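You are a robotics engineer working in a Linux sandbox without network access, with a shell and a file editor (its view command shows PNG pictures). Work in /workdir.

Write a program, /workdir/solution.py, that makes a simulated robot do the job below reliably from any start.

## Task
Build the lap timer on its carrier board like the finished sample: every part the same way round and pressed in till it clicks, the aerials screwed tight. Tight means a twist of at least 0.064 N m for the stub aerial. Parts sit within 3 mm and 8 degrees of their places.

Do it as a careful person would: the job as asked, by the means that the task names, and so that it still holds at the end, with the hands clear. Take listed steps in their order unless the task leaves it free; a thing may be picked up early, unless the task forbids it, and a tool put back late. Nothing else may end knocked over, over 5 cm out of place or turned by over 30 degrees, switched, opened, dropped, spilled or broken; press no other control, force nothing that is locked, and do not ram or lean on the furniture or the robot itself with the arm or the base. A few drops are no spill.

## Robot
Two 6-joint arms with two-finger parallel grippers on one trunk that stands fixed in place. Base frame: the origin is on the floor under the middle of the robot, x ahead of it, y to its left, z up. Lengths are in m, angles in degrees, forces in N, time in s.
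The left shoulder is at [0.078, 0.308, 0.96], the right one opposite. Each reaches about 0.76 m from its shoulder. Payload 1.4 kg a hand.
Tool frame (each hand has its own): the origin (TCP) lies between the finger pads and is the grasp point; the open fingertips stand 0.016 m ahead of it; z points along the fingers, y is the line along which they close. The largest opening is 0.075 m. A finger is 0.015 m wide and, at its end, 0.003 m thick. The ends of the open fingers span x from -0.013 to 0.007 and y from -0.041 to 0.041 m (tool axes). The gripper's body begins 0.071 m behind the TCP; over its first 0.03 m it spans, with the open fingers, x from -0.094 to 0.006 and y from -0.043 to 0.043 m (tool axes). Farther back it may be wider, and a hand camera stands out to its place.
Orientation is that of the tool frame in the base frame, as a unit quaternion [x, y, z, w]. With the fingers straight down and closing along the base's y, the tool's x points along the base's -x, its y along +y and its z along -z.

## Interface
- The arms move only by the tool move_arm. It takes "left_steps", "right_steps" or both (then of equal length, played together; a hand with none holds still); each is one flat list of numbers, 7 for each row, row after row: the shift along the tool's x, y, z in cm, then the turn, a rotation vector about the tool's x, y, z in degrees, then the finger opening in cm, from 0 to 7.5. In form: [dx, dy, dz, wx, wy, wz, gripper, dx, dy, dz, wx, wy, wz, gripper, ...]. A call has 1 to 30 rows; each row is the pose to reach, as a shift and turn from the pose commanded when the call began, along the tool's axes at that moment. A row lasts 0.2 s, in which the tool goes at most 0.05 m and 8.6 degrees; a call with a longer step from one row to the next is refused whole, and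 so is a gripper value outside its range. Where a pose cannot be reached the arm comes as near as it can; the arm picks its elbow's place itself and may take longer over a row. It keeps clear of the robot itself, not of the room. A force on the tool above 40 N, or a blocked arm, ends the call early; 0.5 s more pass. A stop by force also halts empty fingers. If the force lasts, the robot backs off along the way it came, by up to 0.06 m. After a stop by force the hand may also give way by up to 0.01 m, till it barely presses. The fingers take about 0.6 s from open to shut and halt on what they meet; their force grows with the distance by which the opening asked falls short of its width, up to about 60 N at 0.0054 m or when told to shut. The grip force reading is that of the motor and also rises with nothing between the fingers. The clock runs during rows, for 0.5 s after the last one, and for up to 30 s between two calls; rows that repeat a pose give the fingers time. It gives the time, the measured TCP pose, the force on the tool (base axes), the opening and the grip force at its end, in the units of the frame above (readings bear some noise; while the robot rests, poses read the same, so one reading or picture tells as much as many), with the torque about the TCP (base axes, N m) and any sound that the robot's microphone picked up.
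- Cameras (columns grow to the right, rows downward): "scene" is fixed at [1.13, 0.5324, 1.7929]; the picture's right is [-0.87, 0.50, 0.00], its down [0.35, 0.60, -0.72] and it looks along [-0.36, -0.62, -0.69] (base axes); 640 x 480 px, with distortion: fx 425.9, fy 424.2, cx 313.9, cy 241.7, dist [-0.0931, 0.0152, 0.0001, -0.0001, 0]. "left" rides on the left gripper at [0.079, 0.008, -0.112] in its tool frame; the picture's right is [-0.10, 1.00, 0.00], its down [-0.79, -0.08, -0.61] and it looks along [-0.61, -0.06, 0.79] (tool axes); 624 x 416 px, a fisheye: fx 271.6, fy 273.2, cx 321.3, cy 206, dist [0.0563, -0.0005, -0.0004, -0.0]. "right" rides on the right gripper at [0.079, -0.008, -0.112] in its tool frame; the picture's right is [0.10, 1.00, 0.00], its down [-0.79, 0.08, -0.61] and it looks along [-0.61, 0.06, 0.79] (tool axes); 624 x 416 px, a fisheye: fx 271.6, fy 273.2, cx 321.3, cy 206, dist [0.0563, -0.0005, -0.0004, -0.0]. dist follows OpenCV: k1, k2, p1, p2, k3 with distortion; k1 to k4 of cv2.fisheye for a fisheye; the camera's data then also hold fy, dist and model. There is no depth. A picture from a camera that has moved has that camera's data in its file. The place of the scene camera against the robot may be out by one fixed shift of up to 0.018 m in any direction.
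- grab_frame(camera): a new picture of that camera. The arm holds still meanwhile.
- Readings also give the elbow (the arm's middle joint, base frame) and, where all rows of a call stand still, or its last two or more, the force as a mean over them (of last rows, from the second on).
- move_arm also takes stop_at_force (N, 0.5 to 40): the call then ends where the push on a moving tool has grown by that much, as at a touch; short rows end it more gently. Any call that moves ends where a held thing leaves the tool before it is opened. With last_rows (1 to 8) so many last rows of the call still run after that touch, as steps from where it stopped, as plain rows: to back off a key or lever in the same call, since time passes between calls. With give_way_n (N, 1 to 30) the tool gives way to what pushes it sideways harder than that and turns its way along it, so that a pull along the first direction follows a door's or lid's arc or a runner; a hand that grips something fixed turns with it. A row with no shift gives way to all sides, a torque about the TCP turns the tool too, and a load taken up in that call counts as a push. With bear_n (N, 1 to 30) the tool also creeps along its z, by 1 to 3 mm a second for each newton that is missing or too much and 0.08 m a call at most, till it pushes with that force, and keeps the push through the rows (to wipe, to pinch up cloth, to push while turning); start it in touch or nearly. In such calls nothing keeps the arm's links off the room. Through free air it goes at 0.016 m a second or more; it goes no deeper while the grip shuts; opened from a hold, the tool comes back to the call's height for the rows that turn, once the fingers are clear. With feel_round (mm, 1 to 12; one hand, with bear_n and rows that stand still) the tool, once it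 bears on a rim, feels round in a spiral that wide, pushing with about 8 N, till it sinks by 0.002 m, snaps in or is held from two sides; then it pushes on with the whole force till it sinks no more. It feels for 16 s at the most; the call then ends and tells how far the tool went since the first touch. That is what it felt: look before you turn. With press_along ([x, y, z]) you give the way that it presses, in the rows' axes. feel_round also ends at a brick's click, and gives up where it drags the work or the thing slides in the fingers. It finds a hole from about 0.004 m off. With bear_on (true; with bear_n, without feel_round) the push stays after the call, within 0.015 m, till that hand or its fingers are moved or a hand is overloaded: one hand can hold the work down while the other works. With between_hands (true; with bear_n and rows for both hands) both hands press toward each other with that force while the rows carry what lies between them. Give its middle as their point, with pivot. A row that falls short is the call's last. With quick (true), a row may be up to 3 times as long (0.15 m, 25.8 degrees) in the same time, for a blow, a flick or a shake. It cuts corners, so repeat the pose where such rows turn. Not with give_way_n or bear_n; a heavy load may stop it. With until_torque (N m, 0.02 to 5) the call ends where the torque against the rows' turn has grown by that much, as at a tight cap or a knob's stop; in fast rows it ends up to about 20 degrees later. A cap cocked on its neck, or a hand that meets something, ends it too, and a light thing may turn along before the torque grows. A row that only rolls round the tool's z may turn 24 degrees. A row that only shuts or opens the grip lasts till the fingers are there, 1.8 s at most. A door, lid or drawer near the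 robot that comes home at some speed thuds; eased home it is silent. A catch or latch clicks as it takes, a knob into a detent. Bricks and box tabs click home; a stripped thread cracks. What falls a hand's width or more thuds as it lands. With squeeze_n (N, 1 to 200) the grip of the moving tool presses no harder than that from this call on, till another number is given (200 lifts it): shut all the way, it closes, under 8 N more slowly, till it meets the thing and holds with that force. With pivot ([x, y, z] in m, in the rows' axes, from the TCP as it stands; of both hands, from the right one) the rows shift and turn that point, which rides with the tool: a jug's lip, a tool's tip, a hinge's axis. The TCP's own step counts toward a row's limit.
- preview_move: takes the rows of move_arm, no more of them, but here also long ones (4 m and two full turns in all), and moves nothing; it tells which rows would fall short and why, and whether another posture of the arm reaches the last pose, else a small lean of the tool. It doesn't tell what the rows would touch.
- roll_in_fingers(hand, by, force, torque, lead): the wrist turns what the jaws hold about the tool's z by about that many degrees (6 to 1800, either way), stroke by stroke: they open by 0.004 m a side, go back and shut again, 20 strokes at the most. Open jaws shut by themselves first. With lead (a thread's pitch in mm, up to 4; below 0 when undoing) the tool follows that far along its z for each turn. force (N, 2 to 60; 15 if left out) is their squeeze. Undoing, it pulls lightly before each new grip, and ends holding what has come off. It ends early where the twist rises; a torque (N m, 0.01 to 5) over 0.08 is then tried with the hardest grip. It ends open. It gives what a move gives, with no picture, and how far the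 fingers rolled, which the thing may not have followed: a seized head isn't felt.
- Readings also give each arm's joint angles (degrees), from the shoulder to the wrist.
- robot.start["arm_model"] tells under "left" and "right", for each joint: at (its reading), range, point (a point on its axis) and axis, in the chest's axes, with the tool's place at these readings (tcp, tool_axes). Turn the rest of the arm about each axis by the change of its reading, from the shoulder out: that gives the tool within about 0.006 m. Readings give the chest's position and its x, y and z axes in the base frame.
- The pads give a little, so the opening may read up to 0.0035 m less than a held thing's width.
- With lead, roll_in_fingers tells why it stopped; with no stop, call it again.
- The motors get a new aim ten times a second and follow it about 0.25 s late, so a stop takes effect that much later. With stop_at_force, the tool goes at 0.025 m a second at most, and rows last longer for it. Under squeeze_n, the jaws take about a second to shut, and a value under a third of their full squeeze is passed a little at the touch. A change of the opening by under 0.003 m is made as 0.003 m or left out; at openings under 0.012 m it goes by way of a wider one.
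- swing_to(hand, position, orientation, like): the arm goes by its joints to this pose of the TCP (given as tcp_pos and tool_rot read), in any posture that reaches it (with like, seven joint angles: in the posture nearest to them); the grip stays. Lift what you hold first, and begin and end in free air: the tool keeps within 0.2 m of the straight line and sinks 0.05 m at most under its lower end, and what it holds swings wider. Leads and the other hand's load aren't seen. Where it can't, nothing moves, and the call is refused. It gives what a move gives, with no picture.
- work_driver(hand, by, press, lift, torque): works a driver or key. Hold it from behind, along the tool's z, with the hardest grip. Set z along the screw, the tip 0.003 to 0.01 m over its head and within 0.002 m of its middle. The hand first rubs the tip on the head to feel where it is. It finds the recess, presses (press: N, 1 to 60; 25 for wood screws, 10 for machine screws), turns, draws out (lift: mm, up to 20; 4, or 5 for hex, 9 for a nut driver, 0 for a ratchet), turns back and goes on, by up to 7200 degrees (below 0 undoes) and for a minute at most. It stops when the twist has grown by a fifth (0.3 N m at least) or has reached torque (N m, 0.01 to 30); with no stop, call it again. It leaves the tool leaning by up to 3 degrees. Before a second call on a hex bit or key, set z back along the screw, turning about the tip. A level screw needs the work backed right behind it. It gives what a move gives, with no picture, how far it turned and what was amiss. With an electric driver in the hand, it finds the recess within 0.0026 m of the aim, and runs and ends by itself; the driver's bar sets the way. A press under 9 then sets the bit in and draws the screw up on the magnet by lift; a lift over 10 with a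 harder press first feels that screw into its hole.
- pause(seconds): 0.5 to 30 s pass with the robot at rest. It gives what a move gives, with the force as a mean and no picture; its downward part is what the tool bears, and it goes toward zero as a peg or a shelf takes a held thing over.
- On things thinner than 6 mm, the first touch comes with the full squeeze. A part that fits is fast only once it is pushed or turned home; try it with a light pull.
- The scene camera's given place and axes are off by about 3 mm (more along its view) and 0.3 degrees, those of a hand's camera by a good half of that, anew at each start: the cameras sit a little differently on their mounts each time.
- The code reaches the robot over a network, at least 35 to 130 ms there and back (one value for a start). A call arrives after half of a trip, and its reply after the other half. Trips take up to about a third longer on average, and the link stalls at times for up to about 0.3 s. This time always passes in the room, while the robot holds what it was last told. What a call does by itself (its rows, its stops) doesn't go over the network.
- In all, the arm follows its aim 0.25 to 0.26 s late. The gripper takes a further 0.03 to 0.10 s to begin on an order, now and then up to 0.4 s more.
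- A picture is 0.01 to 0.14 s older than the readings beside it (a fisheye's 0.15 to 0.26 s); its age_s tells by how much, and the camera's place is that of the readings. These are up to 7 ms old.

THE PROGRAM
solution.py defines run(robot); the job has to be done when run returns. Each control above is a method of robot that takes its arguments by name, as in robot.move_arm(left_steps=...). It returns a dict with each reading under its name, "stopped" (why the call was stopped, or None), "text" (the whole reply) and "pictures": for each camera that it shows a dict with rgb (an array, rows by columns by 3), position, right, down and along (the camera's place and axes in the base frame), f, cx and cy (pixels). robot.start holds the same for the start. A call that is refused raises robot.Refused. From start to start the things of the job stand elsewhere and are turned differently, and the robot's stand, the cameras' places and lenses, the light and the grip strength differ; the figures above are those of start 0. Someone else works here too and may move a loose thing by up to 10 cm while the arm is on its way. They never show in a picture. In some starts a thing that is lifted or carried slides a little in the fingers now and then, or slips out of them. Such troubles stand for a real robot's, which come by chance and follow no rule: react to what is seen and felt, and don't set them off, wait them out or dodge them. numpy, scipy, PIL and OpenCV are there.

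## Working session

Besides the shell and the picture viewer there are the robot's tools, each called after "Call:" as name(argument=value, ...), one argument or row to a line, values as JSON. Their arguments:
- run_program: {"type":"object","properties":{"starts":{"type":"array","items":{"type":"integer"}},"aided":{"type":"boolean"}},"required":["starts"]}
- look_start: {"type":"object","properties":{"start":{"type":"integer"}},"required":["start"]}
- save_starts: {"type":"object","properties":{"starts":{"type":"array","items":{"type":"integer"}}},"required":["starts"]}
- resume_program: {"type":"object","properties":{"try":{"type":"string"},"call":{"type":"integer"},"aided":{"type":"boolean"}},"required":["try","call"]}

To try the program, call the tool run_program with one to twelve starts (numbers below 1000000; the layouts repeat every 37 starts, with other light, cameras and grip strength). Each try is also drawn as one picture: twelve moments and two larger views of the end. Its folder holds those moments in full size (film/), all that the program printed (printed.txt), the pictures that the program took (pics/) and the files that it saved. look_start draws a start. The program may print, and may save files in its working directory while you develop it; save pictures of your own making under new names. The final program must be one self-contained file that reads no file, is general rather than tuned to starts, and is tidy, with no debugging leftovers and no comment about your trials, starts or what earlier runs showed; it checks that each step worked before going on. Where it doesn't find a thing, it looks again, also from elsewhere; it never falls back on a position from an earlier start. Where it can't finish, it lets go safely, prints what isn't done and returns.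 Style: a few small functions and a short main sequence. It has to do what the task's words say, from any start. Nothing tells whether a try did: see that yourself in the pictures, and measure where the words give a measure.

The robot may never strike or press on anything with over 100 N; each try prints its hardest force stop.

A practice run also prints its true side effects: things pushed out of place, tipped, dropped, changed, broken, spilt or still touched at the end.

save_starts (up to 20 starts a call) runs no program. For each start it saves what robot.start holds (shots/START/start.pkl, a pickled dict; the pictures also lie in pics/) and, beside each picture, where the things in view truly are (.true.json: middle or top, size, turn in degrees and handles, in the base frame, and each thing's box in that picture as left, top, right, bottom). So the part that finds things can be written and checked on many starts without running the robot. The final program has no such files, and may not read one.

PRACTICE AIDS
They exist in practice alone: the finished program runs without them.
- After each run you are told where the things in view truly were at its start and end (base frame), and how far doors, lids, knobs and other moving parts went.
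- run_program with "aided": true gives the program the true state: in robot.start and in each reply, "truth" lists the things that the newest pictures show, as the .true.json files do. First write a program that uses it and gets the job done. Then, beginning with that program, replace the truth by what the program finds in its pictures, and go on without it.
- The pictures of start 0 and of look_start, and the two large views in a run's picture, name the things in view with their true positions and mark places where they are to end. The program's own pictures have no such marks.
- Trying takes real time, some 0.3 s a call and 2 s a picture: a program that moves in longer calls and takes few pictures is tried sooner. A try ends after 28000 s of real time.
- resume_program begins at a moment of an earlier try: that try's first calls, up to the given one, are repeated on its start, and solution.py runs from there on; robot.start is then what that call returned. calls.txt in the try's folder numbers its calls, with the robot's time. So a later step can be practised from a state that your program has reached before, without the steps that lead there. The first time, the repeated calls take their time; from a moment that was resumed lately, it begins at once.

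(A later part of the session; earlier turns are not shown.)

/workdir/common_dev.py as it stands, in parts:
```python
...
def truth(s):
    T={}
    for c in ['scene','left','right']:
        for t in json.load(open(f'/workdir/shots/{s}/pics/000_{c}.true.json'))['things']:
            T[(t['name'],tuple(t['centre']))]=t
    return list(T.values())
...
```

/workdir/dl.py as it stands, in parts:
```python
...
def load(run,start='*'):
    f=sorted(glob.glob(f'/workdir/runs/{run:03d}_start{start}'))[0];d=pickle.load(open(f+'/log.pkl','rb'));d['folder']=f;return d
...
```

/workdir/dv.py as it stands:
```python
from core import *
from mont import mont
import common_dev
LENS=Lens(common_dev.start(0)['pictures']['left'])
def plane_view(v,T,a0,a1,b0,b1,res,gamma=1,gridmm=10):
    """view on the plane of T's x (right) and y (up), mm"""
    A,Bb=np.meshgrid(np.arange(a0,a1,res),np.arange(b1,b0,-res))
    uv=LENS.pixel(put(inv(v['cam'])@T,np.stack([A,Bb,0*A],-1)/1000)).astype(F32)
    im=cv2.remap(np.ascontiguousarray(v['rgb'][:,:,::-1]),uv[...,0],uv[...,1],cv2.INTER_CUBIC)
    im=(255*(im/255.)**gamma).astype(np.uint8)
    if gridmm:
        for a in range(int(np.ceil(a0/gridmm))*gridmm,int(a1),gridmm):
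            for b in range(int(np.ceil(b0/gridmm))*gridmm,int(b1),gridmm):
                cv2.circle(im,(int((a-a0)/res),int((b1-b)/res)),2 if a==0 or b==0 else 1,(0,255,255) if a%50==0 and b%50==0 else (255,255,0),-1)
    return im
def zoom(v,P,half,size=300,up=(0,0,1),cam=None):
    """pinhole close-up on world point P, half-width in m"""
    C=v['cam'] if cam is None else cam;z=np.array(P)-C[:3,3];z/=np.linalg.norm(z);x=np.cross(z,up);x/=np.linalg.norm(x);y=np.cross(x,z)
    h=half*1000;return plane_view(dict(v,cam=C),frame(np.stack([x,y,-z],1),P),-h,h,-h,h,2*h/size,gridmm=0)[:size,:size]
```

```bash
cd /workdir && cat src/e_arm.py dev/hooks.py dev/survey.py build.py dl.py ev.py common_dev.py
```

```text
# ---------------------------------------------------------------- the arms

DOWN = turn('y', 180)
WRIST = np.array([-44, 0, -166.3])
UPPER_ARM, FOREARM, ELBOW_KINK = 264.0, np.hypot(245, 60), np.degrees(np.arctan2(60, 245))
LIMITS = np.array([(-100, 75), (-60, 117), (ELBOW_KINK + 5, 170), (-87.5, 87.5), (3, 177), (-117.5, 117.5)]).T
STIFFNESS = np.array([80, 80, 80, 10, 10, 10]) * 1e3  # N mm per radian
PARKED = np.array([-50, 5, 100, 70, 90, 0.])
TRAVEL_HEIGHT = 75

# Unknowns of an arm: six joint offsets, the camera's shift and turn on its mount, three joints' sag.
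ERROR_SPREAD = np.r_[[2] * 6, 1.2, 1.2, 1.7, [.15] * 3, .4, .7, 2]
USUAL_SAG = np.array([0, 1.8, 7.5])


def forward(side, joints):
    q = np.moveaxis(joints, -1, 0)
    return (at(60, 300 * side, 960) @ turn('z', -side * q[0]) @ at(20) @ turn('y', q[1]) @ at(z=UPPER_ARM)
            @ turn('y', q[2] - 90) @ at(245, 0, 60) @ turn('y', q[3] - 90) @ at(z=-74)
            @ turn('x', side * (q[4] - 90)) @ turn('z', side * q[5]) @ DOWN @ at(*-WRIST))


def inverse(side, pose, straightest=0.0):
    """The joints for a pose in the base frame, and how much farther the arm could stretch."""
    x, y, z = np.moveaxis(origin(pose) + pose[..., :3, :3] @ WRIST - [60, 300 * side, 960], -1, 0)
    heading = np.degrees(np.arctan2(y, x))
    hand = turn('z', -heading) @ pose @ DOWN
    pitch = np.arctan2(hand[..., 0, 2], hand[..., 2, 2])
    lean, roll = -np.arcsin(np.clip(hand[..., 1, 2], -1, 1)), np.arctan2(hand[..., 1, 0], hand[..., 1, 1])
    out, up = np.hypot(x, y) - 20 + 74 * np.sin(pitch), z + 74 * np.cos(pitch)
    cosine = (out ** 2 + up ** 2 - UPPER_ARM ** 2 - FOREARM ** 2) / (2 * UPPER_ARM * FOREARM)
    bend = np.arccos(np.clip(cosine, -1, np.cos(np.radians(straightest))))
    shoulder = np.degrees(np.arctan2(out, up) - np.arctan2(FOREARM * np.sin(bend), UPPER_ARM + FOREARM * np.cos(bend)))
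    elbow = np.degrees(bend) + ELBOW_KINK
    joints = np.stack([-side * heading, shoulder, elbow, np.degrees(pitch) - shoulder - elbow + 180,
                       90 + side * np.degrees(lean), side * np.degrees(roll)], -1)
    return joints, UPPER_ARM + FOREARM - np.hypot(out, up)


def misreading(joints, errors):
    """By how much the joints truly stand off their readings."""
    upper, fore, hand = np.moveaxis(np.radians(np.cumsum(joints[..., 1:4], -1)), -1, 0)
    wrist_load = .1 * np.sin(hand)
    elbow_load = wrist_load + .454 * np.sin(fore - np.radians(ELBOW_KINK))
    loads = np.stack([elbow_load + .792 * np.sin(upper), elbow_load, wrist_load], -1)
    offsets = errors[:6] + np.zeros_like(joints)
    offsets[..., 1:4] += (USUAL_SAG + errors[12:]) * loads
    return offsets


def pointing(point, yaw=0.0, pitch=0.0):
    """A hand pose with level jaws: straight down, leant forward by pitch, then turned by yaw."""
    return at(*point) @ turn('z', yaw) @ turn('y', -np.asarray(pitch)) @ DOWN


def hull_points(opening):
    """Points all over the hand's surface and its camera."""
    points = [(x, y, z) for x, z in ((95, -96), (97, -130), (60, -96), (8, -71), (20, -150), (-50, -150))
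              for y in (-24, -12, 0, 12, 24)]
    depths = np.r_[16, 13, 9, 4, -4, -13, -25, -38, -48, -71]
    for side in (1, -1):
        rings = finger_rings(opening, side).reshape(len(FINGER), -1)
        rings = np.stack([np.interp(-depths, -FINGER[:, 0], column) for column in rings.T], 1).reshape(-1, 4, 3)
        points += [*rings.reshape(-1, 3), *(rings[:, 1] + rings[:, 2]) / 2, *(rings[:2, 0] + rings[:2, 3]) / 2]
    return np.array(points, float)


class Arm:
    """One arm with its camera. It is moved by true poses; what it is told makes up for its known errors."""

    def __init__(self, rig, name, side):
        self.rig, self.name, self.side = rig, name, side
        self.lens = Lens(rig.robot.start['pictures'][name])
        self.errors = np.zeros(len(ERROR_SPREAD))
        self.tcp_sightings = []
        self.opening = 75.0
        self.load = np.zeros((0, 3))
        self.note(rig.robot.start)
        self.aim = self.joints

    def note(self, reply):
        axes = Rotation.from_quat(reply[self.name + '_tool_rot']).as_matrix()
        self.joints = inverse(self.side, frame(axes, np.multiply(reply[self.name + '_tcp_pos'], 1e3)))[0]
        self.width = reply[self.name + '_grip_width'] * 1e3
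        self.force = np.array(reply[self.name + '_contact_force'])
        self.torque = np.array(reply[self.name + '_ft_torque'])

    def mount(self, errors):
        nominal = at(78.9, 7.7 * self.side, -112.3) @ turn('z', 90 + 5.6 * self.side) @ turn('x', -37.75)
        return nominal @ step(errors[6:12])

    def pose_at(self, joints):
        return self.rig.base @ forward(self.side, joints + misreading(joints, self.errors))

    @property
    def pose(self):
        return self.pose_at(self.joints)

    def solve(self, pose):
        """The joints to tell for a pose, or for the nearest one within reach."""
        joints = inverse(self.side, inv(self.rig.base) @ pose, 5)[0]
        return np.clip(joints - misreading(joints - misreading(joints, self.errors), self.errors), *LIMITS)

    def slack(self, poses):
        """How far poses are from the arm's limits, in degrees, with 2 mm of reach counted as one."""
        joints, stretch = inverse(self.side, inv(self.rig.base) @ poses)
        joints = joints - misreading(joints, self.errors)
        return np.minimum(np.minimum(joints - LIMITS[0], LIMITS[1] - joints).min(-1), stretch / 2)

    def play(self, path, stride=40.0, swing=8.0, rest=1, **options):
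        """Moves along a dense path of joints, by so many mm and degrees a row. Gives the sounds heard."""
        path = np.vstack([self.aim, path])
        poses = forward(self.side, path)
        steps = gap(poses[:-1], poses[1:])
        effort = np.r_[0, np.cumsum(np.maximum(norm(steps[:, :3], axis=1) / stride, norm(steps[:, 3:], axis=1) / swing))]
        marks = np.r_[np.linspace(0, effort[-1], int(effort[-1]) + 2)[1:], [effort[-1]] * rest]
        rows = np.stack([np.interp(marks, effort, column) for column in path.T], 1)
        heard = ''
        for chunk in np.array_split(rows, len(rows) // 30 + 1):
            steps = gap(forward(self.side, self.aim), forward(self.side, chunk))
            steps = np.c_[steps[:, :3] / 10, steps[:, 3:], np.full(len(chunk), self.opening / 10)]
            reply = self.rig.robot.move_arm(**{self.name + '_steps': steps.ravel().tolist()}, **options)
            self.note(reply)
            self.aim, self.stopped = chunk[-1], reply['stopped'] or any('out of reach' in key for key in reply)
            heard += str(reply.get('heard') or '')
            if self.stopped:
                self.aim = np.clip(self.joints, *LIMITS)
                break
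        return heard

    def line(self, start, end):
        change = gap(start, end)
        shares = np.linspace(0, 1, 13)[1:]
        return self.solve(np.array([start @ step(change * share) for share in shares]))

    def go(self, *poses, **options):
        """Moves through the poses in straight lines."""
        poses = [self.pose_at(self.aim), *poses]
        return self.play(np.vstack([self.line(a, b) for a, b in zip(poses, poses[1:])]), **options)

    def nudge(self, shift, **options):
        return self.go(at(*shift) @ self.pose_at(self.aim), **options)

    def settle(self, pose, tolerance):
        """Makes up for the joints' lag behind their command. Gives the shift that is left."""
        for _ in range(4):
            miss = origin(pose) - origin(self.pose)
            if (np.abs(miss) < tolerance).all():
                break
            self.nudge(miss * .8 * (np.abs(miss) > np.divide(tolerance, 2)), rest=0)
        return origin(pose) - origin(self.pose)

    def raised(self, poses):
        """The poses, lifted till the hand and its load clear all that stands on the bench."""
        points = np.r_[hull_points(self.opening), self.load]
        lowest = (poses[..., 2, :3] @ points.T).min(-1) + poses[..., 2, 3]
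        return at(z=np.maximum(TRAVEL_HEIGHT - lowest, 0)) @ poses

    def travel(self, pose, **options):
        """Goes up, across by the joints and down to a pose."""
        start = self.pose_at(self.aim)
        up, over = self.raised(start), self.raised(pose)
        across = self.pose_at(np.linspace(self.solve(up), self.solve(over), 25))
        self.play(np.vstack([self.line(start, up), self.solve(self.raised(across)), self.line(over, pose)]), **options)
        if self.stopped:
            self.recover()
            raise Trouble('the %s arm was stopped on its way' % self.name)

    def recover(self):
        """Lifts the hand clear and renews the command, which is not known after a stop."""
        self.go(self.raised(self.pose))
        self.renew()

    def renew(self):
        pose = forward(self.side, self.aim)
        try:
            self.note(self.rig.robot.swing_to(
                hand=self.name, position=(origin(pose) / 1e3).tolist(), like=np.insert(self.aim, 2, 0).tolist(),
                orientation=Rotation.from_matrix(pose[:3, :3]).as_quat().tolist()))
        except self.rig.robot.Refused:
            pass

    def park(self):
        if np.abs(self.aim - PARKED).max() > 3:
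            self.travel(self.pose_at(PARKED), stride=48, rest=0)

    def grip(self, opening, **options):
        self.opening = opening
        return self.play(self.aim, **options)

    def pressing(self, joints, point, force, twist=0.0):
        """The command with which the soft joints, held at these angles, push straight down on a point."""
        changes = self.pose_at(joints + np.eye(6) * 1e-3) @ inv(self.pose_at(joints))
        sinking, turning = point[2] - changes[:, 2] @ np.r_[point, 1], changes[:, 1, 0]
        torques = (sinking * force + turning * twist * 1e3) / np.radians(1e-3)
        return np.clip(joints + np.degrees(torques / STIFFNESS), LIMITS[0] - [0, 0, 4, 0, 0, 0], LIMITS[1])

    def look(self):
        picture = self.rig.robot.grab_frame(camera=self.name)['pictures'][self.name]
        left, _, right = np.linalg.svd(np.stack([picture['right'], picture['down'], picture['along']], 1))
        camera = frame(left @ right, np.multiply(picture['position'], 1e3))
        self.joints = inverse(self.side, camera @ inv(self.mount(np.zeros(12))))[0]
        mount = self.mount(self.errors)
        return View(picture['rgb'], self.lens, self.pose @ mount, mount, self.width, self.joints)

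    def viewpoint(self, point, distance, yaws=(0, 20, -20), steepest=-10):
        """An easy pose from which the point shows well clear of the fingers."""
        shoulder = put(self.rig.base, [60, 300 * self.side, 960])
        heading = np.degrees(np.arctan2(*(point - shoulder)[1::-1]))
        pitch, yaw = (a.ravel() for a in np.meshgrid(np.arange(steepest, 56, 4), yaws))
        mount = self.mount(self.errors)
        poses = pointing(point, heading + yaw, pitch) @ at(*-put(mount @ turn('x', 19), [0, 0, distance]))
        return poses[np.argmin(pitch + np.abs(yaw) / 5 + 9 * np.maximum(8 - self.slack(poses), 0))]


def locate_carrier(picture):
    """The base frame in the carrier's, roughly, from the green board and the pink mat in the scene picture."""
    xs, ys = np.arange(200, 900, 2), np.arange(-800, 600, 2)
    ground = np.stack(np.broadcast_arrays(xs[:, None], ys, CARRIER_HEIGHT), -1) / 1e3 - picture['position']
    seen = ground.reshape(-1, 3) @ np.stack([picture['right'], picture['down'], picture['along']], 1)
    matrix = np.array([[picture['f'], 0, picture['cx']], [0, picture['fy'], picture['cy']], [0, 0, 1]])
    pixels = cv2.projectPoints(seen, np.zeros(3), np.zeros(3), matrix, np.array(picture['dist'], float))[0]
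    top = cv2.remap(picture['rgb'], pixels.reshape(len(xs), len(ys), 2).astype(F32), None, cv2.INTER_LINEAR) + F32(8)
    red, green, blue = np.moveaxis(top, -1, 0)

    def count(mask, length, width):
        return cv2.boxFilter(mask.astype(F32), -1, (width // 2, length // 2), normalize=False)

    board, mat = (green > 1.12 * blue) & (green > 1.02 * red), (red > 1.15 * green) & (blue > green)
    score = 2 * count(board, 140, 220) - count(board, 170, 250) + np.roll(count(mat, 126, 280), (36, 144), (0, 1)) / 2
    row, column = np.unravel_index(score.argmax(), score.shape)
    return at(-xs[row], -ys[column], -CARRIER_HEIGHT)


class Rig:
    """Both arms and where the robot stands against the carrier."""

    def __init__(self, robot):
        self.robot = robot
        self.base = locate_carrier(robot.start['pictures']['scene'])
        self.arms = Arm(self, 'right', -1), Arm(self, 'left', 1)
        self.sightings = {arm: [] for arm in self.arms}

    def use(self, arm):
        for other in self.arms:
            if other is not arm:
                other.park()

    def learn(self, arm, view, information):
        """Fits the robot's stand and the arms' errors to all the camera poses that the carrier has shown."""
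        weights = np.linalg.cholesky(inv(inv(information + np.eye(6) * 1e-4) + inv(spread(.6, .6, .6, .2, .2, .2)))).T
        self.sightings[arm].append((view.joints, inv(view.camera), weights))

        def unpack(x):
            return turn('z', x[2]) @ at(x[0], x[1], -CARRIER_HEIGHT), np.split(x[3:], 2)

        def misses(x):
            (base, both), terms = unpack(x), [x[2:3] / .25]
            for a, errors in zip(self.arms, both):
                terms.append(errors / ERROR_SPREAD)
                if self.sightings[a]:
                    joints, boards, trust = map(np.array, zip(*self.sightings[a]))
                    cameras = base @ forward(a.side, joints + misreading(joints, errors)) @ a.mount(errors)
                    terms.append((trust @ gap(np.eye(4), cameras @ boards)[..., None]).ravel())
                    terms.append((origin(inv(a.mount(errors))) - np.median(a.tcp_sightings, 0)) / [.15, .3, .8])
            return np.concatenate(terms)

        yaw = gap(np.eye(4), self.base)[5]
        x = np.r_[origin(turn('z', -yaw) @ self.base)[:2], yaw, self.arms[0].errors, self.arms[1].errors]
        x = least_squares(misses, x, method='lm').x
        self.base, (self.arms[0].errors, self.arms[1].errors) = unpack(x)

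    def calibrate(self, arm):
        """Looks at the carrier from several sides to learn the arm's errors."""
        self.use(arm)
        for y, distance, yaws, steepest in ((20, 250, [0], 5), (0, 200, [-45, -30], 10), (40, 190, [40, 25], 20),
                                            (30, 185, [0], 42), (50, 220, [-20, 20], -10)):
            arm.travel(arm.viewpoint(np.array([-10, y * arm.side, 0]), distance, np.multiply(yaws, arm.side), steepest))
            view = arm.look()
            arm.tcp_sightings.append(finger_offset(view, arm.mount(np.zeros(12))))
            information = register(view, CARRIER, reaches=(12,) if self.sightings[arm] else (50, 12))
            if information is not None:
                self.learn(arm, view, information)
        if len(self.sightings[arm]) < 2:
            raise Trouble('the %s hand did not find the carrier board' % arm.name)


import pickle,time,sys
np.set_printoptions(precision=2,suppress=True,linewidth=170,legacy='1.25')
LOG=dict(views=[],moves=[]);T0=time.time()
class Proxy:
    def __init__(s,r): s.r=r;s.start=r.start;s.Refused=r.Refused;s.n=0;s.last=r.start;s.truth=None
    def __getattr__(s,k):
        f=getattr(s.r,k)
        def g(**kw):
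            s.n+=1;r=f(**kw)
            if 'time' in r: s.last=r
            if r.get('truth'): s.truth=r['truth']
            ex={a:b for a,b in r.items() if ('out of reach' in a or a in('stopped','heard')) and b}
            if ex: say('   <%s>'%k,ex)
            return r
        return g
PX=[None]
TR=open('trace.txt','w')
def say(*a): print('[%d %.0fs %.0f/%.0f]'%(PX[0].n,PX[0].last['time'],time.time()-T0,time.process_time()),*a,flush=True,file=TR)
_look=Arm.look
def look(s):
    v=_look(s);LOG['views'].append(dict(n=PX[0].n,arm=s.name,view=v,cam0=v.camera,truth=PX[0].truth,base=s.rig.base,tag=sys._getframe(1).f_code.co_name));return v
Arm.look=look
def dump(rig,**more):
    V=[dict({k:x for k,x in d.items() if k!='view'},camera=d['view'].camera,mount=d['view'].mount,opening=d['view'].opening,joints=d['view'].joints) for d in LOG['views']]
    pickle.dump(dict(views=V,base=rig.base,errors={a.name:a.errors for a in rig.arms},tcp={a.name:a.tcp_sightings for a in rig.arms},sightings={a.name:rig.sightings[a] for a in rig.arms},**more),open('log.pkl','wb'))
_reg=register
def register(view,*a,**k):
    c=view.camera;r=_reg(view,*a,**k)
    if VERBOSE: say('register',None if r is None else gap(c,view.camera))
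    return r
VERBOSE=True
def run(robot):
    robot=PX[0]=Proxy(robot);rig=Rig(robot)
    try:
        for arm,pts in zip(rig.arms,([(-10,-170),(-90,-90),(-90,-230),(-90,-370),(-70,-510)],[(-110,30),(-90,160),(-80,290),(20,220)])):
            rig.calibrate(arm);say(arm.name,arm.errors,gap(np.eye(4),inv(rig.base)))
            for p in pts:
                T=arm.viewpoint(np.array([*p,0.]),250);arm.travel(T);v=arm.look();register(v,CARRIER)
            for p in pts[-2:]:
                T=arm.viewpoint(np.array([*p,0.]),170,steepest=15);arm.travel(T);v=arm.look();register(v,CARRIER)
    finally: dump(rig)
"""build.py [extra dev file ...]: concatenates src/*.py (+ dev files) into solution.py; lib.py = src only"""
import sys,glob
src=''.join(open(f).read() for f in sorted(glob.glob('/workdir/src/*.py')))
src=src.rstrip('\n')+'\n'
open('/workdir/lib.py','w').write(src)
open('/workdir/solution.py','w').write(src+''.join('\n\n'+open(f).read() for f in sys.argv[1:]))
from lib import *
import pickle,glob,json,common_dev
from mont import mont
np.set_printoptions(precision=2,suppress=True,linewidth=170,legacy='1.25')
_L={}
def lens_of(folder,arm):
    if (folder,arm) not in _L:
        j=json.load(open(f'{folder}/pics/000_{arm}.json'));j['rgb']=np.zeros((416,624,3));_L[folder,arm]=Lens(j)
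    return _L[folder,arm]
def load(run,start='*'):
    f=sorted(glob.glob(f'/workdir/runs/{run:03d}_start{start}'))[0];d=pickle.load(open(f+'/log.pkl','rb'));d['folder']=f;return d
def view(d,i):
    v=d['views'][i];f=d['folder'];fs=sorted(x for x in glob.glob(f+'/pics/*.png') if '/000_' not in x)
    fs.sort(key=lambda x:int(x.split('/')[-1].split('_')[0]))
    return View(cv2.imread(fs[i-len(d['views'])] if i>=0 else fs[i])[:,:,::-1].copy(),lens_of(f,v['arm']),v['camera'],v['mount'],v['opening'],v['joints'])
def ortho(v,x0,x1,y0,y1,z,res,grid=0):
    X,Y=np.meshgrid(np.arange(x1,x0,-res),np.arange(y1,y0,-res),indexing='ij')
    uv=v.pixel(np.stack([X,Y,0*X+z],-1)).astype(F32);im=cv2.remap(v.rgb[:,:,::-1].copy(),uv,None,cv2.INTER_CUBIC)
    if grid:
        for x in np.arange(np.ceil(x0/grid)*grid,x1,grid):
            for y in np.arange(np.ceil(y0/grid)*grid,y1,grid): cv2.circle(im,(int((y1-y)/res),int((x1-x)/res)),2 if x%100==0 and y%100==0 else 1,(255,255,0),-1)
    return im
def close(v,P,half=25,size=150):
    z=np.array(P,float)-origin(v.camera);z/=norm(z);x=np.cross(z,[0,0,1]);x/=norm(x);y=np.cross(z,x);k=np.linspace(-half,half,size)
    uv=v.pixel(P+k[None,:,None]*x+k[:,None,None]*y).astype(F32);return cv2.remap(v.rgb[:,:,::-1].copy(),uv,None,cv2.INTER_CUBIC)
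def drawn(v,bodies,alpha=1):
    w=np.s_[0:416,0:624];D=Drawing(v.lens,[(s,inv(v.camera)@p) for s,p in bodies],w);R=mean4(D.colours[D.face]);a=mean4((D.face>0).astype(F32))[...,None]
    return View(np.clip(R if alpha==1 else v.rgb*(1-a*alpha)+R*a*alpha,0,255).astype(np.uint8),v.lens,v.camera,v.mount,v.opening,v.joints)
class FakeRobot:
    Refused=ValueError
    def __init__(s,d):
        st=int(d['folder'].split('start')[-1]);s.start=common_dev.start(st%37)
def rig_of(d):
    rig=Rig(FakeRobot(d));rig.base=d['base']
    for a in rig.arms: a.errors=d['errors'][a.name];a.tcp_sightings=d['tcp'][a.name];rig.sightings[a]=list(d['sightings'][a.name])
    return rig
NAMES={'video receiver module':RECEIVER,'green processor module':PROCESSOR,'purple logger module':LOGGER,'blue display module':DISPLAY,'red power module':POWER,'round buzzer':BUZZER,'yellow fuse':FUSE,'round cell':CELL,'stub aerial':AERIAL,'red key cap':STOP_CAP,'green key cap':START_CAP,'menu knob':KNOB}
def centre_of(v):
    c=v.camera;r=(c@turn('x',19))[:3,2];return origin(c)-origin(c)[2]*r/r[2]
from dl import *
from multiprocessing import Pool
G=height_map([TABLE,MAT,TRAY[0]]);K={k.name:k for k in KINDS}
TB={1:(501.4,-.2),2:(451.5,-51),5:(503,149),14:(652,49.6),21:(551,.3),34:(604.7,-52.5)}
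def one(x):
    st,i,cam,mount,_=x;d=load(21,st);v=view(d,i);v.camera=cam;S=Scan(v,TRAY,G);c=centre_of(v);P=S.parts(KINDS,c,140)
    T=[(NAMES[t['name']],np.multiply(t['centre'],1e3)-[*TB[st],767.6],t) for t in d['views'][i]['truth'] if t['name'] in NAMES]
    out=[];used=set()
    for k,m,t in T:
        q=[p for p in P if norm(p.middle-m)<16];px=v.pixel(m+np.array([[a,b,0] for a in(-14,14) for b in(-14,14)])).astype(int)
        vis=(px>=0).all() and (px<[624,416]).all() and v.clear[px[:,1],px[:,0]].all()
        q.sort(key=lambda p:norm(p.middle-m))
        if q:
            p=q[0];used.add(p);tilt=np.degrees(np.arccos(np.clip(p.pose[2,2],-1,1)))
            if p.kind is not k: r='kind:'+p.kind.name
            elif k is not CELL and min(abs(tilt-t['tilt']),abs(180-tilt-t['tilt']) if t['tilt']==90 else 999)>25: r=f"tilt {tilt:.0f} vs {t['tilt']}"
            elif k.symmetry==1 and t['tilt']<45 and abs((np.degrees(np.arctan2(p.pose[1,0],p.pose[0,0]))-t['yaw']-90+180)%360-180)>15: r='yaw'
            else: r='ok'
            out.append((st,i,k.name,r,vis,p.quality,close(v,m,35,110),close(drawn(v,[(p.kind.solids,p.pose)]),m,35,110) if r!='ok' else None))
        elif vis and norm((m-c)[:2])<120: out.append((st,i,k.name,'miss',vis,0,close(v,m,35,110),close(View(np.uint8(np.dstack([S.thing*255]*3)),v.lens,v.camera,v.mount,v.opening,v.joints),m,35,110)))
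    for p in P:
        if p not in used and not(p.kind in(STOP_CAP,START_CAP,KNOB,AERIAL) and len(d['views'][i]['truth'])>=16 and p.quality>.5): out.append((st,i,p.kind.name,'extra',True,p.quality,close(v,p.middle,35,110),close(drawn(v,[(p.kind.solids,p.pose)]),p.middle,35,110)))
    return out
if __name__=='__main__':
    R=sum(Pool(2).map(one,pickle.load(open('survey.pkl','rb')),1),[]);ims=[]
    for k in KINDS:
        q=[r[5] for r in R if r[2]==k.name and r[3]=='ok' and r[4]];print(k.name[:8],len(q),np.percentile(q,[0,10,50]) if q else '',end='; ')
    for r in R:
        if r[3]!='ok':
            im=np.vstack(r[6:8]);cv2.putText(im,f'{r[0]}.{r[1]} {r[2][:7]}',(1,10),0,.38,(255,0,0),1);cv2.putText(im,f'{r[3][:12]} {r[5]:.2f}',(1,120),0,.38,(0,0,255),1);ims.append(im)
    print(len(ims));mont(ims[:52],13)
import json,pickle,numpy as np
def truth(s):
    T={}
    for c in ['scene','left','right']:
        for t in json.load(open(f'/workdir/shots/{s}/pics/000_{c}.true.json'))['things']:
            T[(t['name'],tuple(t['centre']))]=t
    return list(T.values())
def start(s): return pickle.load(open(f'/workdir/shots/{s}/start.pkl','rb'))
import cv2
def proj(p,P):
    d=np.asarray(P,float)-np.asarray(p['position'])
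    x=d@np.asarray(p['right']);y=d@np.asarray(p['down']);z=d@np.asarray(p['along'])
    k=p['dist']
    if p['model']=='fisheye':
        r=np.hypot(x,y)+1e-12;t=np.arctan2(r,z);t2=t*t
        s=t*(1+t2*(k[0]+t2*(k[1]+t2*(k[2]+t2*k[3]))))/r
        u,v=x*s,y*s
    else:
        x=x/z;y=y/z;r2=x*x+y*y;s=1+r2*(k[0]+r2*(k[1]+r2*k[4]))
        u=x*s+2*k[2]*x*y+k[3]*(r2+2*x*x);v=y*s+k[2]*(r2+2*y*y)+2*k[3]*x*y
    return np.stack([u*p['f']+p['cx'],v*p['fy']+p['cy']],-1)
def ortho(p,x0,x1,y0,y1,z,res):
    xs=np.arange(x1,x0,-res);ys=np.arange(y1,y0,-res)
    X,Y=np.meshgrid(xs,ys,indexing='ij')
    uv=proj(p,np.stack([X,Y,np.full_like(X,z)],-1)).astype(np.float32)
    return cv2.remap(np.ascontiguousarray(p['rgb'][:,:,::-1]),uv[...,0],uv[...,1],cv2.INTER_CUBIC)
```

```bash
cd /workdir && cat pm0.py && ls runs | tail -30 && ls old && cat runs/020*/printed.txt | tail -60
```

```text
from vis import *
from bmodel import *
PIN=(22,22,22);WHITE=(190,190,195);CAN=(150,148,152);CANS=(125,115,105)
def module(g,sx,sy,d,l,s,c):
    z=g['hh'];return [box(d,0,g['hw'],l,0,z,PIN),box(-d,0,g['hw'],s,0,z,PIN),box(0,0,sx,sy,z,z+g['pt'],c),box(g['wx'],0,g['ww'],g['wl'],z,z+g['pt']+.2,WHITE)]
def receiver(g): return module(g,g['sx'],g['sy'],10,18,11,(25,25,28))+[box(g['cx'],0,g['cl'],g['cw'],8,g['h'],CANS,CAN),box(g['ox'],0,g['ol'],g['ow'],8,g['h']+.1,(200,90,35))]
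def processor(g): return module(g,g['sx'],g['sy'],19,16,10,(25,95,50))+socket(g['a'],0,8.05,g['al'],8.1,g['sh'])+socket(g['b'],0,8.05,g['bl'],8.1,g['sh'])+[box(g['ux'],0,g['ul'],g['uw'],8,g['uh'],CANS,CAN),box(g['kx'],0,g['ks'],g['ks'],8,9,PIN)]
def logger(g): return module(g,g['sx'],g['sy'],8,15,9,(70,35,115))+[box(g['cx'],0,g['cl'],g['cw'],8,g['h'],CANS,(120,120,128)),box(g['ox'],0,g['ol'],g['ow'],8,g['h']+.1,(80,45,150))]
def display(g): return module(g,g['sx'],g['sy'],9,26,14,(22,50,120))+[box(g['cx'],0,g['cl'],g['cw'],8,g['h'],(25,22,22),(22,22,28))]
def power(g): return module(g,g['sx'],g['sy'],8,15,9,(135,28,25))+[box(g['cx'],k*g['fp'],g['cl'],g['fw'],8,g['h'],(75,12,12),(140,32,28)) for k in range(-2,3)]+[box(g['cx'],0,g['cl'],g['fp']*4,8,g['fb'],(50,8,8))]
def buzzer(g): return [box(0,0,g['px'],g['py'],0,g['hh'],(23,22,22)),rod(0,0,g['d'],g['hh'],g['h'],(38,35,36),(42,42,46),n=20),rod(0,0,g['dd'],g['hh'],g['h']+.1,(95,95,102),n=8)]
def fuse(g): return [box(0,0,g['px'],g['py'],0,g['hh'],(32,32,34)),box(0,0,g['sx'],g['sy'],g['hh'],g['h'],(190,150,25))]
def cell(g):
    T=frame(rot('x',90));return [rod(0,0,g['d'],-32.5,g['r'],(60,125,185),T=T,n=16),rod(0,0,g['d2'],g['r'],g['e'],(175,30,35),T=T,n=16),rod(0,0,g['bd'],0,g['be'],CAN,T=T,n=8)]
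def aerial(g): return [rod(0,0,g['nd'],0,g['nh'],(190,145,50),bottom=(90,60,20),n=12),rod(0,0,g['d'],g['nh'],g['h'],(32,31,34),n=14),rod(0,0,g['td'],g['nh'],g['th'],(32,31,34),n=14)]
def cap(g): return [rod(0,0,g['d'],0,g['h'],g['c'],tuple(x+10 for x in g['c']),n=20)]
M=dict(hh=6.4,hw=4.5,pt=1.6)
PM={'video receiver module':(receiver,dict(M,sx=28,sy=24,wx=11.66,ww=3.3,wl=20,cx=-2.05,cl=21.3,cw=22.1,h=15,ox=4.4,ol=5,ow=17)),
'green processor module':(processor,dict(M,sx=48,sy=22,wx=19,ww=4.15,wl=16.4,a=8,al=17.7,b=-8,bl=11.7,sh=6.8,ux=-20.1,ul=6.8,uw=8.3,uh=10.8,kx=.4,ks=8.7)),
'purple logger module':(logger,dict(M,sx=24,sy=22,wx=9.3,ww=3.3,wl=18.7,cx=-2.16,cl=16.5,cw=20.8,h=13,ox=-2,ol=11,ow=13.1)),
'blue display module':(display,dict(M,sx=26,sy=40,wx=10.6,ww=3.1,wl=28.5,cx=-2.3,cl=20,cw=38.9,h=14)),
'red power module':(power,dict(M,sx=24,sy=20,wx=9.1,ww=3.3,wl=16.6,cx=-3,cl=17.2,fp=3.53,fw=1.15,h=16,fb=10)),
'round buzzer':(buzzer,dict(px=10,py=10,hh=6.8,d=16,h=17,dd=3.3)),
'yellow fuse':(fuse,dict(px=9,py=11,hh=6.8,sx=12,sy=14,h=20)),
'round cell':(cell,dict(d=18,d2=18.1,r=21.4,e=31.7,bd=7,be=33)),
'stub aerial':(aerial,dict(nd=11.4,nh=8.15,d=13,h=47.6,td=7.5,th=50)),
'red cap':(cap,dict(d=14,h=11,c=(170,30,30))),'green cap':(cap,dict(d=14,h=11,c=(45,140,60))),'knob':(cap,dict(d=19,h=15,c=(120,110,105)))}
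SOL={k:f(g) for k,(f,g) in PM.items()}
def slide(lens,rgb,S,T,reach,mask=None):
    x0,y0,x1,y1=roi=bounds(lens,S,T,4)
    face,near,cols,own,nor=cast(lens,[(S,T)],roi)
    I=cv2.copyMakeBorder(rgb,*[reach]*4,cv2.BORDER_REPLICATE)[y0:y1+2*reach,x0:x1+2*reach].astype(F32)
    cols[0]=np.median(I.reshape(-1,3),0);R=blur(mean4(cols[face]),1)
    sc=cv2.matchTemplate(blur(I,.7),R,cv2.TM_CCOEFF_NORMED);_,best,_,at=cv2.minMaxLoc(sc)
    r=np.linalg.norm(T[:3,3]);return frame(T[:3,:3],lens.ray(lens.pixel(T[:3,3])+at-reach)*r),best
def overlay(lens,rgb,S,T,others=(),k=4,pad=10):
    x0,y0,x1,y1=roi=bounds(lens,S,T,pad)
    face,near,cols,own,nor=cast(lens,[(S,T),*others],roi);cols[0]=(170,140,100)
    R=mean4(cols[face]).astype(np.uint8);I=rgb[y0:y1,x0:x1]
    return np.ascontiguousarray(cv2.resize(np.vstack([I,R])[:,:,::-1],None,fx=k,fy=k,interpolation=cv2.INTER_CUBIC))
003_start0
004_start33
005_start33
006_start33
007_start33
008_start33
009_start33
010_start33
011_start33
012_start33
013_start33
014_start33
015_start12
015_start33
016_start33
017_start33
018_start33
019_start33
020_start3
021_start1
021_start14
021_start2
021_start21
021_start34
021_start5
g0.pkl
g1.pkl
lib0.py
o0.txt
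o1.txt
pg.py
pg33.pkl
pg33b.pkl
t1.py
t10.py
t11.py
t12.py
t13.py
t2.py
t2b.py
t3.py
t4.py
t5.py
t6.py
t7.py
t8.py
t9.py
sight right 136 [ 2.19  0.62 -0.24 -1.77  0.75  2.67] 0.38
sight right 190 [ 2.16  0.82  1.    0.21 -0.83 -0.17] 0.36
sight right 176 [ 1.22 -1.52  0.29  0.03 -0.06 -0.31] 0.35
  t=12.6/18/3 p=[ 33.21 -68.31  99.32] lag=[152.55 366.38 -50.37] F=[-3.8 -2.7  1. ] M=[ 0.04 -0.01  0.02] w=0.0751 gf=0.0 {'right hand out of reach, approached as far as the arm can': "row 2 (row 2: the arm can't take that pose from this posture; short by 0.008 m and 0.0 degrees)"}
  t=15.4/21/3 p=[ 11.38  60.93 126.35] lag=[-8.42 10.95  6.36] F=[ 8.  -0.8  0.1] M=[-0.01  0.03 -0.12] w=0.0751 gf=0.1 {'left hand out of reach, approached as far as the arm can': 'row 11 (row 11: the arm would meet the other arm; short by 0.013 m and 0.0 degrees)'}
sight left 149 [ -4.17 -10.22   4.24  -1.22   1.27   1.41] 0.39
  t=17.5/26/5 p=[ 12.92  66.83 126.27] lag=[-15.2   66.01  66.42] F=[-1.2  0.4 -1.1] M=[-0.01 -0.02 -0.03] w=0.0751 gf=0.0 {'left hand out of reach, approached as far as the arm can': 'row 1 (row 1: the arm would meet the other arm; short by 0.014 m and 7.0 degrees)'}
sight left 139 [-0.02  0.35 -0.23  0.   -0.02 -0.01] 0.36
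  t=19.5/30/5 p=[20.89 68.04 96.77] lag=[-30.11  -1.91  47.09] F=[-7.3  1.5 -1.3] M=[-0.1  -0.07 -0.07] w=0.0751 gf=0.1 {'left hand out of reach, approached as far as the arm can': 'row 2 (row 2: the arm would meet the other arm; short by 0.016 m and 5.0 degrees)'}
sight left 166 [-0.04  0.78 -0.14 -0.08 -0.15  0.09] 0.34
B [501.39 102.07 767.6 ] [ 0.17  0.12 -0.29 -0.76  1.18 -1.85  1.47 -0.92  2.7   0.03  0.06  0.01 -0.    0.   -0.02  0.01  0.   -0.  ] [-0.19  0.28 -0.5  -0.65  0.26  2.89 -0.27 -0.57  0.55  0.    0.03  0.09 -0.    0.17  0.    0.1   0.    0.  ]
pitch 20 room 57.14921999685011 (array([ 19.51,  36.9 ,  97.22,  30.41,  77.17, -38.74]), np.float64(0.13089424552018558))
[(30, np.float64(29.9), np.float64(1.4)), (25, np.float64(25.0), np.float64(0.4)), (20, np.float64(19.5), np.float64(1.2)), (15, np.float64(15.0), np.float64(0.2)), (10, np.float64(13.4), np.float64(2.7)), (5, np.float64(12.9), np.float64(4.7)), (0, np.float64(12.3), np.float64(7.3)), (-5, np.float64(11.9), np.float64(9.4))]
pitch 50 room 50.928772078012756 (array([ 10.75,  27.85, 124.23,  -9.97,  54.53, -36.72]), np.float64(0.2217224819720574))
[(35, np.float64(35.0), np.float64(1.1)), (30, np.float64(29.7), np.float64(0.8)), (25, np.float64(25.0), np.float64(0.6)), (20, np.float64(19.0), np.float64(1.6)), (15, np.float64(14.9), np.float64(0.7)), (10, np.float64(13.0), np.float64(2.4)), (5, np.float64(12.2), np.float64(4.3)), (0, np.float64(12.2), np.float64(6.0)), (-5, np.float64(11.4), np.float64(9.5))]
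pitch 60 room 44.59433467293576 (array([  7.84,  25.67, 130.54, -22.95,  46.85, -32.77]), np.float64(0.24547146501006728))
[(55, np.float64(54.6), np.float64(3.6)), (50, np.float64(49.2), np.float64(2.4)), (45, np.float64(44.3), np.float64(0.8)), (40, np.float64(38.3), np.float64(1.6)), (35, np.float64(34.1), np.float64(1.6)), (30, np.float64(28.5), np.float64(1.8)), (25, np.float64(24.5), np.float64(4.1)), (20, np.float64(23.3), np.float64(5.6)), (15, np.float64(22.6), np.float64(10.1)), (10, np.float64(21.5), np.float64(14.6)), (5, np.float64(20.7), np.float64(20.7))]
pitch 72 room 32.239147970326115 (array([  7.72,  24.61, 142.79, -53.7 ,  50.22, -15.7 ]), np.float64(0.2938782784282307))
[(80, np.float64(79.2), np.float64(1.8)), (75, np.float64(73.5), np.float64(0.7)), (70, np.float64(68.5), np.float64(3.5)), (65, np.float64(63.9), np.float64(0.6)), (60, np.float64(58.4), np.float64(2.8)), (55, np.float64(56.3), np.float64(9.6)), (50, np.float64(56.6), np.float64(15.6)), (45, np.float64(57.1), np.float64(20.0)), (40, np.float64(57.3), np.float64(29.8))]
pitch -30 room 18.612681285670163 (array([ 21.34,  54.56,  77.86,  68.47, 112.05, -44.55]), np.float64(0.07862498247834354))
[(30, np.float64(30.7), np.float64(2.4)), (25, np.float64(25.0), np.float64(0.9)), (20, np.float64(21.0), np.float64(0.8)), (15, np.float64(16.1), np.float64(1.7)), (10, np.float64(13.1), np.float64(2.3)), (5, np.float64(12.5), np.float64(5.6)), (0, np.float64(12.3), np.float64(3.4)), (-5, np.float64(11.7), np.float64(6.7))]
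pitch -42 room 3.782547035101615 (array([ 23.54,  63.17,  65.48,  83.17, 119.02, -38.03]), np.float64(0.05165632161155442))
  t=83.0/121/7 p=[ -82.02 -360.9    95.8 ] lag=[-2.32 -0.99 47.24] F=[0.5 0.8 0.8] M=[-0.01  0.02  0.  ] w=0.0133 gf=0.0 {'right hand out of reach, approached as far as the arm can': 'row 2 (row 2: joint 4 at its end (1 is at the shoulder); short by 0.002 m and 3.0 degrees)'}
[(45, np.float64(45.8), np.float64(-1.5)), (40, np.float64(41.8), np.float64(0.8)), (35, np.float64(33.8), np.float64(0.6)), (30, np.float64(30.9), np.float64(3.5)), (25, np.float64(25.7), np.float64(1.3)), (20, np.float64(21.4), np.float64(2.8)), (15, np.float64(19.5), np.float64(3.0)), (10, np.float64(19.3), np.float64(3.5)), (5, np.float64(18.7), np.float64(5.5)), (0, np.float64(18.7), np.float64(7.8))]
  t=94.0/135/7 p=[ -81.77 -362.62   77.94] lag=[ -1.54  -2.52 -30.55] F=[1.6 0.3 0.3] M=[-0.03 -0.05 -0.01] w=0.0133 gf=0.1 {'right hand out of reach, approached as far as the arm can': 'row 4 (row 4: joint 4 at its end (1 is at the shoulder); short by 0.028 m and 0.0 degrees)'}
pitch -55 room -14.666286942366852 (array([ 25.13,  73.7 ,  50.17, 101.47, 125.31, -29.73]), np.float64(0.0258196151970701))
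  t=94.9/136/7 p=[ -83.62 -362.73   77.75] lag=[-3.93 -2.75  8.41] F=[ 1.   0.3 -0.4] M=[ 0.01 -0.01  0.  ] w=0.0133 gf=0.0 {'right hand out of reach, approached as far as the arm can': 'row 1 (row 1: joint 4 at its end (1 is at the shoulder); short by 0.02 m and 6.0 degrees)'}
  t=95.9/137/7 p=[ -83.73 -362.81   78.61] lag=[-4.07 -2.87 14.31] F=[-6.8 -5.3  1.9] M=[ 0.09 -0.04 -0.02] w=0.0133 gf=0.1 {'right hand out of reach, approached as far as the arm can': 'row 1 (row 1: joint 4 at its end (1 is at the shoulder); short by 0.006 m and 6.0 degrees)'}
[(65, np.float64(80.2), np.float64(1.9))]
  t=96.9/139/7 p=[ -85.53 -363.81   78.41] lag=[ -5.39  -3.64 -50.94] F=[ 1.5  0.4 -0.9] M=[0.05 0.05 0.01] w=0.0133 gf=0.0 {'right hand out of reach, approached as far as the arm can': 'row 1 (row 1: joint 4 at its end (1 is at the shoulder); short by 0.024 m and 6.0 degrees)'}
```

```bash
cd /workdir && ls dev; grep -l -i "snap" *.py old/*.py; cat t5.py | head -120; cat runs/019*/printed.txt | tail -40; cat runs/021_start1/trace.txt | head -50
```

```text
hooks.py
survey.py
core.py
vis.py
old/t2.py
import ev,pickle,cProfile,pstats
x=pickle.load(open('survey.pkl','rb'))[8]
cProfile.run('r=ev.one(x)','/tmp/p');pstats.Stats('/tmp/p').sort_stats('tottime').print_stats(6)
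 hover t=41.4/6/1 p=[ 23.9  -26.41  33.1 ] lag=[0.84 0.54 4.96] F=[-1.9 -0.3  0.2] M=[-0.03  0.02 -0.05] w=0.0228 gf=52.9 
OWN [ 1.11  1.78 13.27  0.35 -1.31  0.52] rigid [ 0.53  1.57 13.51  0.08 -0.53  0.43]
land [-2.35 -1.47  6.84  0.25] [-0.3 -0.1  2.6]
OWN [-1.81 -1.75  6.86 -0.24 -0.46  0.17] rigid [-2.66 -1.94  7.2  -0.39  0.49  0.07]
(-1, -0.3, 0) land [-2.35 -1.47  6.84  0.25] 2.6 8N [-2.79 -1.81  5.97  0.44] 7.7 24N [-7.24 -5.66  1.13  0.25] [ 1.5  0.9 21. ] None
OWN [-1.78 -1.75  6.81 -0.56 -0.98  0.01] rigid [-2.62 -1.92  7.16 -0.7  -0.01 -0.09]
land [-3.04 -0.47  7.01  0.02] [1.5 1.4 2. ]
OWN [-2.18 -1.5   6.79 -0.12 -0.55 -0.22] rigid [-3.05 -1.69  7.14 -0.32  0.52 -0.3 ]
(-2.5, 0, 0) land [-3.04 -0.47  7.01  0.02] 2.0 8N [-3.23 -2.36  5.64 -0.13] 6.7 24N [-7.16 -4.58  1.78 -0.02] [-1.2 -1.6 20.4] None
OWN [-2.46 -1.5   6.88 -0.34 -0.9  -0.32] rigid [-3.07 -1.67  7.07 -0.56  0.15 -0.4 ]
land [ 1.48 -0.61  6.56  0.28] [-4.9 -3.   1.4]
OWN [ 0.62 -0.07  7.46 -0.12 -0.15  0.24] rigid [ 0.62 -0.13  7.35 -0.27  0.65  0.1 ]
(3, 0, 0) land [ 1.48 -0.61  6.56  0.28] 1.4 8N [ 0.67 -1.01  4.04  0.25] 6.6 24N [-2.68 -3.65 -4.34  0.36] [ 0.3  0.7 19.4] snap
OWN [ 0.78 -0.39  0.66 -0.26 -1.06  0.15] rigid [ 0.64 -0.47  0.47 -0.39  0.31  0.03]
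  second pull None
land [3.96 0.52 6.49 0.29] [-4.6 -2.4  2.3]
OWN [ 0.31 -1.48  7.62 -0.04 -0.25 -1.  ] rigid [ 0.58 -1.51  7.33 -0.18  0.44 -1.17]
(4, 1, 0) land [3.96 0.52 6.49 0.29] 2.3 8N [2.72 1.33 4.58 0.48] 6.5 24N [ 0.38 -1.45 -4.04  0.61] [-0.5 -0.3 19.4] snap
OWN [ 0.79 -0.28  0.64 -0.06 -1.37 -0.95] rigid [ 0.65 -0.35  0.47 -0.24 -0.08 -1.08]
  second pull None
land [ 0.4  -0.06  6.59  0.29] [1.4 1.3 2.6]
OWN [-4.55 -3.03  7.1   0.15 -0.5  -1.25] rigid [-4.96 -3.15  7.13 -0.11  0.69 -1.36]
(1, -0.3, 0) land [ 0.4  -0.06  6.59  0.29] 2.6 8N [ 0.02 -1.67  5.03  0.4 ] 9.1 24N [-4.19 -4.22  1.27  0.35] [-1.3  0.3 21.4] None
OWN [-4.71 -3.07  7.1  -0.02 -0.93 -1.22] rigid [-4.9  -3.16  7.01 -0.27  0.05 -1.37]cat: runs/021_start1/trace.txt: No such file or directory
```

View /workdir/start0/pics/000_scene.png

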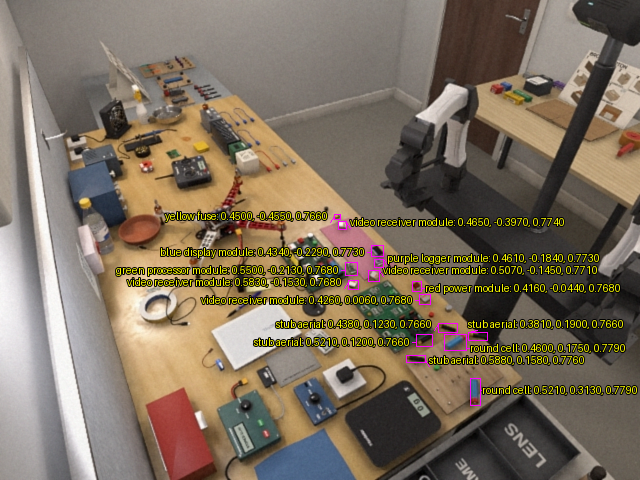

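```bash
cd /workdir && ls runs/019*/ runs/021_start1; grep -n -B3 -A40 "second pull" runs/019*/*.py | head -120; grep -n -A22 "def push\|def land\|def lean\|def press" core.py | head -120
```

```text
runs/019_start33/:
calls.txt
film
film.png
log.pkl
pics
printed.txt
solution.py

runs/021_start1:
calls.txt
film
film.png
log.pkl
pics
printed.txt
solution.py
28-        R.go(R.loaded(A,J[:3,3],[0,0,-24,0,0,0]),raw=True,v=.008,w=3,hold=0);h=b.last.get('heard')
29-        print((dx,dy,yaw),'land',p,F[2],'8N',p1,F1[2],'24N',at(),R.get('contact_force'),h,flush=True);see()
30-        R.go(A,R.loaded(A,J[:3,3],[0,0,9 if h else 3,0,0,0]),raw=True,v=.015,w=5,hold=0)
31:        if h and not b.last.get('heard'): R.go(R.loaded(A,J[:3,3],[0,0,13,0,0,0]),raw=True);print('  second pull',b.last.get('heard'))
```

```bash
cd /workdir && python - <<'E'
import common_dev,json,numpy as np
T=common_dev.truth(3)
for t in T[:40]: print({k:v for k,v in t.items() if k not in('box',)})
print(json.load(open('boards.json')) if 0 else '')
E
cat runs/021_start1/printed.txt | head -40
```

```text
{'name': 'video receiver module', 'centre': [0.415, -0.304, 0.774], 'size': [0.024, 0.028, 0.015], 'yaw': 77.0, 'tilt': 0, 'foot_top_z': [0.766, 0.781]}
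{'name': 'video receiver module', 'centre': [0.481, -0.082, 0.774], 'size': [0.024, 0.028, 0.015], 'yaw': -109.0, 'tilt': 0, 'foot_top_z': [0.766, 0.781]}
{'name': 'video receiver module', 'centre': [0.528, -0.06, 0.768], 'size': [0.024, 0.028, 0.015], 'yaw': -31.0, 'tilt': 0, 'foot_top_z': [0.76, 0.775]}
{'name': 'video receiver module', 'centre': [0.367, 0.216, 0.768], 'size': [0.024, 0.028, 0.015], 'yaw': 17.0, 'tilt': 0, 'foot_top_z': [0.76, 0.775]}
{'name': 'green processor module', 'centre': [0.408, -0.446, 0.768], 'size': [0.022, 0.048, 0.015], 'yaw': -134.0, 'tilt': 0, 'foot_top_z': [0.76, 0.775]}
{'name': 'purple logger module', 'centre': [0.577, -0.06, 0.767], 'size': [0.022, 0.024, 0.013], 'yaw': -16.0, 'tilt': 0, 'foot_top_z': [0.76, 0.773]}
{'name': 'blue display module', 'centre': [0.376, -0.036, 0.767], 'size': [0.04, 0.026, 0.014], 'yaw': -93.0, 'tilt': 0, 'foot_top_z': [0.76, 0.774]}
{'name': 'red power module', 'centre': [0.36, -0.184, 0.773], 'size': [0.02, 0.024, 0.016], 'yaw': 105.0, 'tilt': 41, 'foot_top_z': [0.758, 0.788]}
{'name': 'round buzzer', 'centre': [0.413, -0.363, 0.769], 'size': [0.016, 0.016, 0.017], 'yaw': -140.0, 'tilt': 0, 'foot_top_z': [0.76, 0.777]}
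{'name': 'yellow fuse', 'centre': [0.387, -0.131, 0.772], 'size': [0.014, 0.012, 0.02], 'yaw': -152.0, 'tilt': 90, 'foot_top_z': [0.766, 0.778]}
{'name': 'round cell', 'centre': [0.517, 0.263, 0.779], 'size': [0.065, 0.018, 0.018], 'yaw': 44.0, 'tilt': 0, 'foot_top_z': [0.77, 0.788]}
{'name': 'round cell', 'centre': [0.501, 0.408, 0.779], 'size': [0.065, 0.018, 0.018], 'yaw': 177.0, 'tilt': 0, 'foot_top_z': [0.77, 0.788]}
{'name': 'stub aerial', 'centre': [0.416, 0.288, 0.776], 'size': [0.013, 0.013, 0.05], 'yaw': 154.0, 'tilt': 90, 'foot_top_z': [0.768, 0.784]}
{'name': 'stub aerial', 'centre': [0.424, 0.344, 0.778], 'size': [0.013, 0.013, 0.05], 'yaw': 129.0, 'tilt': 94, 'foot_top_z': [0.768, 0.788]}
{'name': 'stub aerial', 'centre': [0.465, 0.336, 0.776], 'size': [0.013, 0.013, 0.05], 'yaw': -168.0, 'tilt': 90, 'foot_top_z': [0.768, 0.784]}
{'name': 'stub aerial', 'centre': [0.376, 0.1, 0.766], 'size': [0.013, 0.013, 0.05], 'yaw': 156.0, 'tilt': 90, 'foot_top_z': [0.76, 0.773]}

[3 5s 8/2] register [-16.28  -7.66  -2.    -1.34   0.06   0.94]
[5 8s 12/3] register [-1.   -6.79 -3.04 -1.4   0.88  0.2 ]
[7 11s 17/3] register [ 1.9   0.82  1.98 -0.26  0.45 -0.05]
[9 14s 21/4] register [ 0.02 -0.96  2.14 -0.19  0.39 -0.21]
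[11 17s 26/5] register [ 1.44  0.31  0.42 -0.14  0.04  0.07]
[11 17s 26/5] right [-0.16  1.49 -1.84 -0.36 -0.82  0.3   0.41 -0.11  1.17 -0.08  0.05  0.02 -0.27 -0.07 -0.68] [503.83   3.98 767.6    0.     0.     0.04]
[13 20s 30/5] register [ 1.99 -0.78  0.61 -0.23  0.14  0.3 ]
[15 22s 33/6] register [ 0.83 -1.24  1.22 -0.27  0.02  0.04]
[17 24s 37/6] register [ 1.62 -1.55  5.83 -0.37  0.57  0.55]
[19 26s 40/6] register [ 5.47 -3.24 -0.66 -0.7   0.09  0.52]
[21 28s 44/6] register None
[23 30s 47/6] register None
[25 32s 51/6] register None
[28 39s 58/7] register [ 6.57 -3.05  1.08 -1.    1.17 -0.53]
[30 42s 62/8] register [ 0.51 -1.26 -2.59  0.15  0.52 -0.03]
[32 46s 68/9] register [-1.01  0.73  0.74  0.05 -0.41  0.1 ]
[34 49s 73/10] register [ 0.72 -1.55  1.21 -0.13 -0.36 -0.18]
[36 52s 79/11] register [-1.21  0.01 -0.05 -0.08  0.01 -0.07]
[36 52s 79/11] left [-0.58  1.07 -0.92 -0.69  0.36  0.44  2.42 -0.82 -2.24  0.07  0.02 -0.02 -0.33 -0.09 -0.41] [505.04   1.99 767.6    0.     0.    -0.09]
[38 55s 83/12] register [ 0.86 -2.2   0.19  0.03  0.38  0.12]
[40 57s 87/12] register [ 0.55  0.25  2.11 -0.39  0.18 -0.24]
[42 59s 91/12] register [-2.05  2.75  2.55 -0.36 -0.19 -0.22]
[44 61s 95/13] register [-1.99  2.77  0.85  0.02 -0.13 -0.29]
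[46 63s 99/13] register [-2.2   2.28  2.71 -0.06 -0.54 -0.35]
[48 66s 104/14] register [-1.56  2.4   1.3  -0.13 -0.07 -0.3 ]
```

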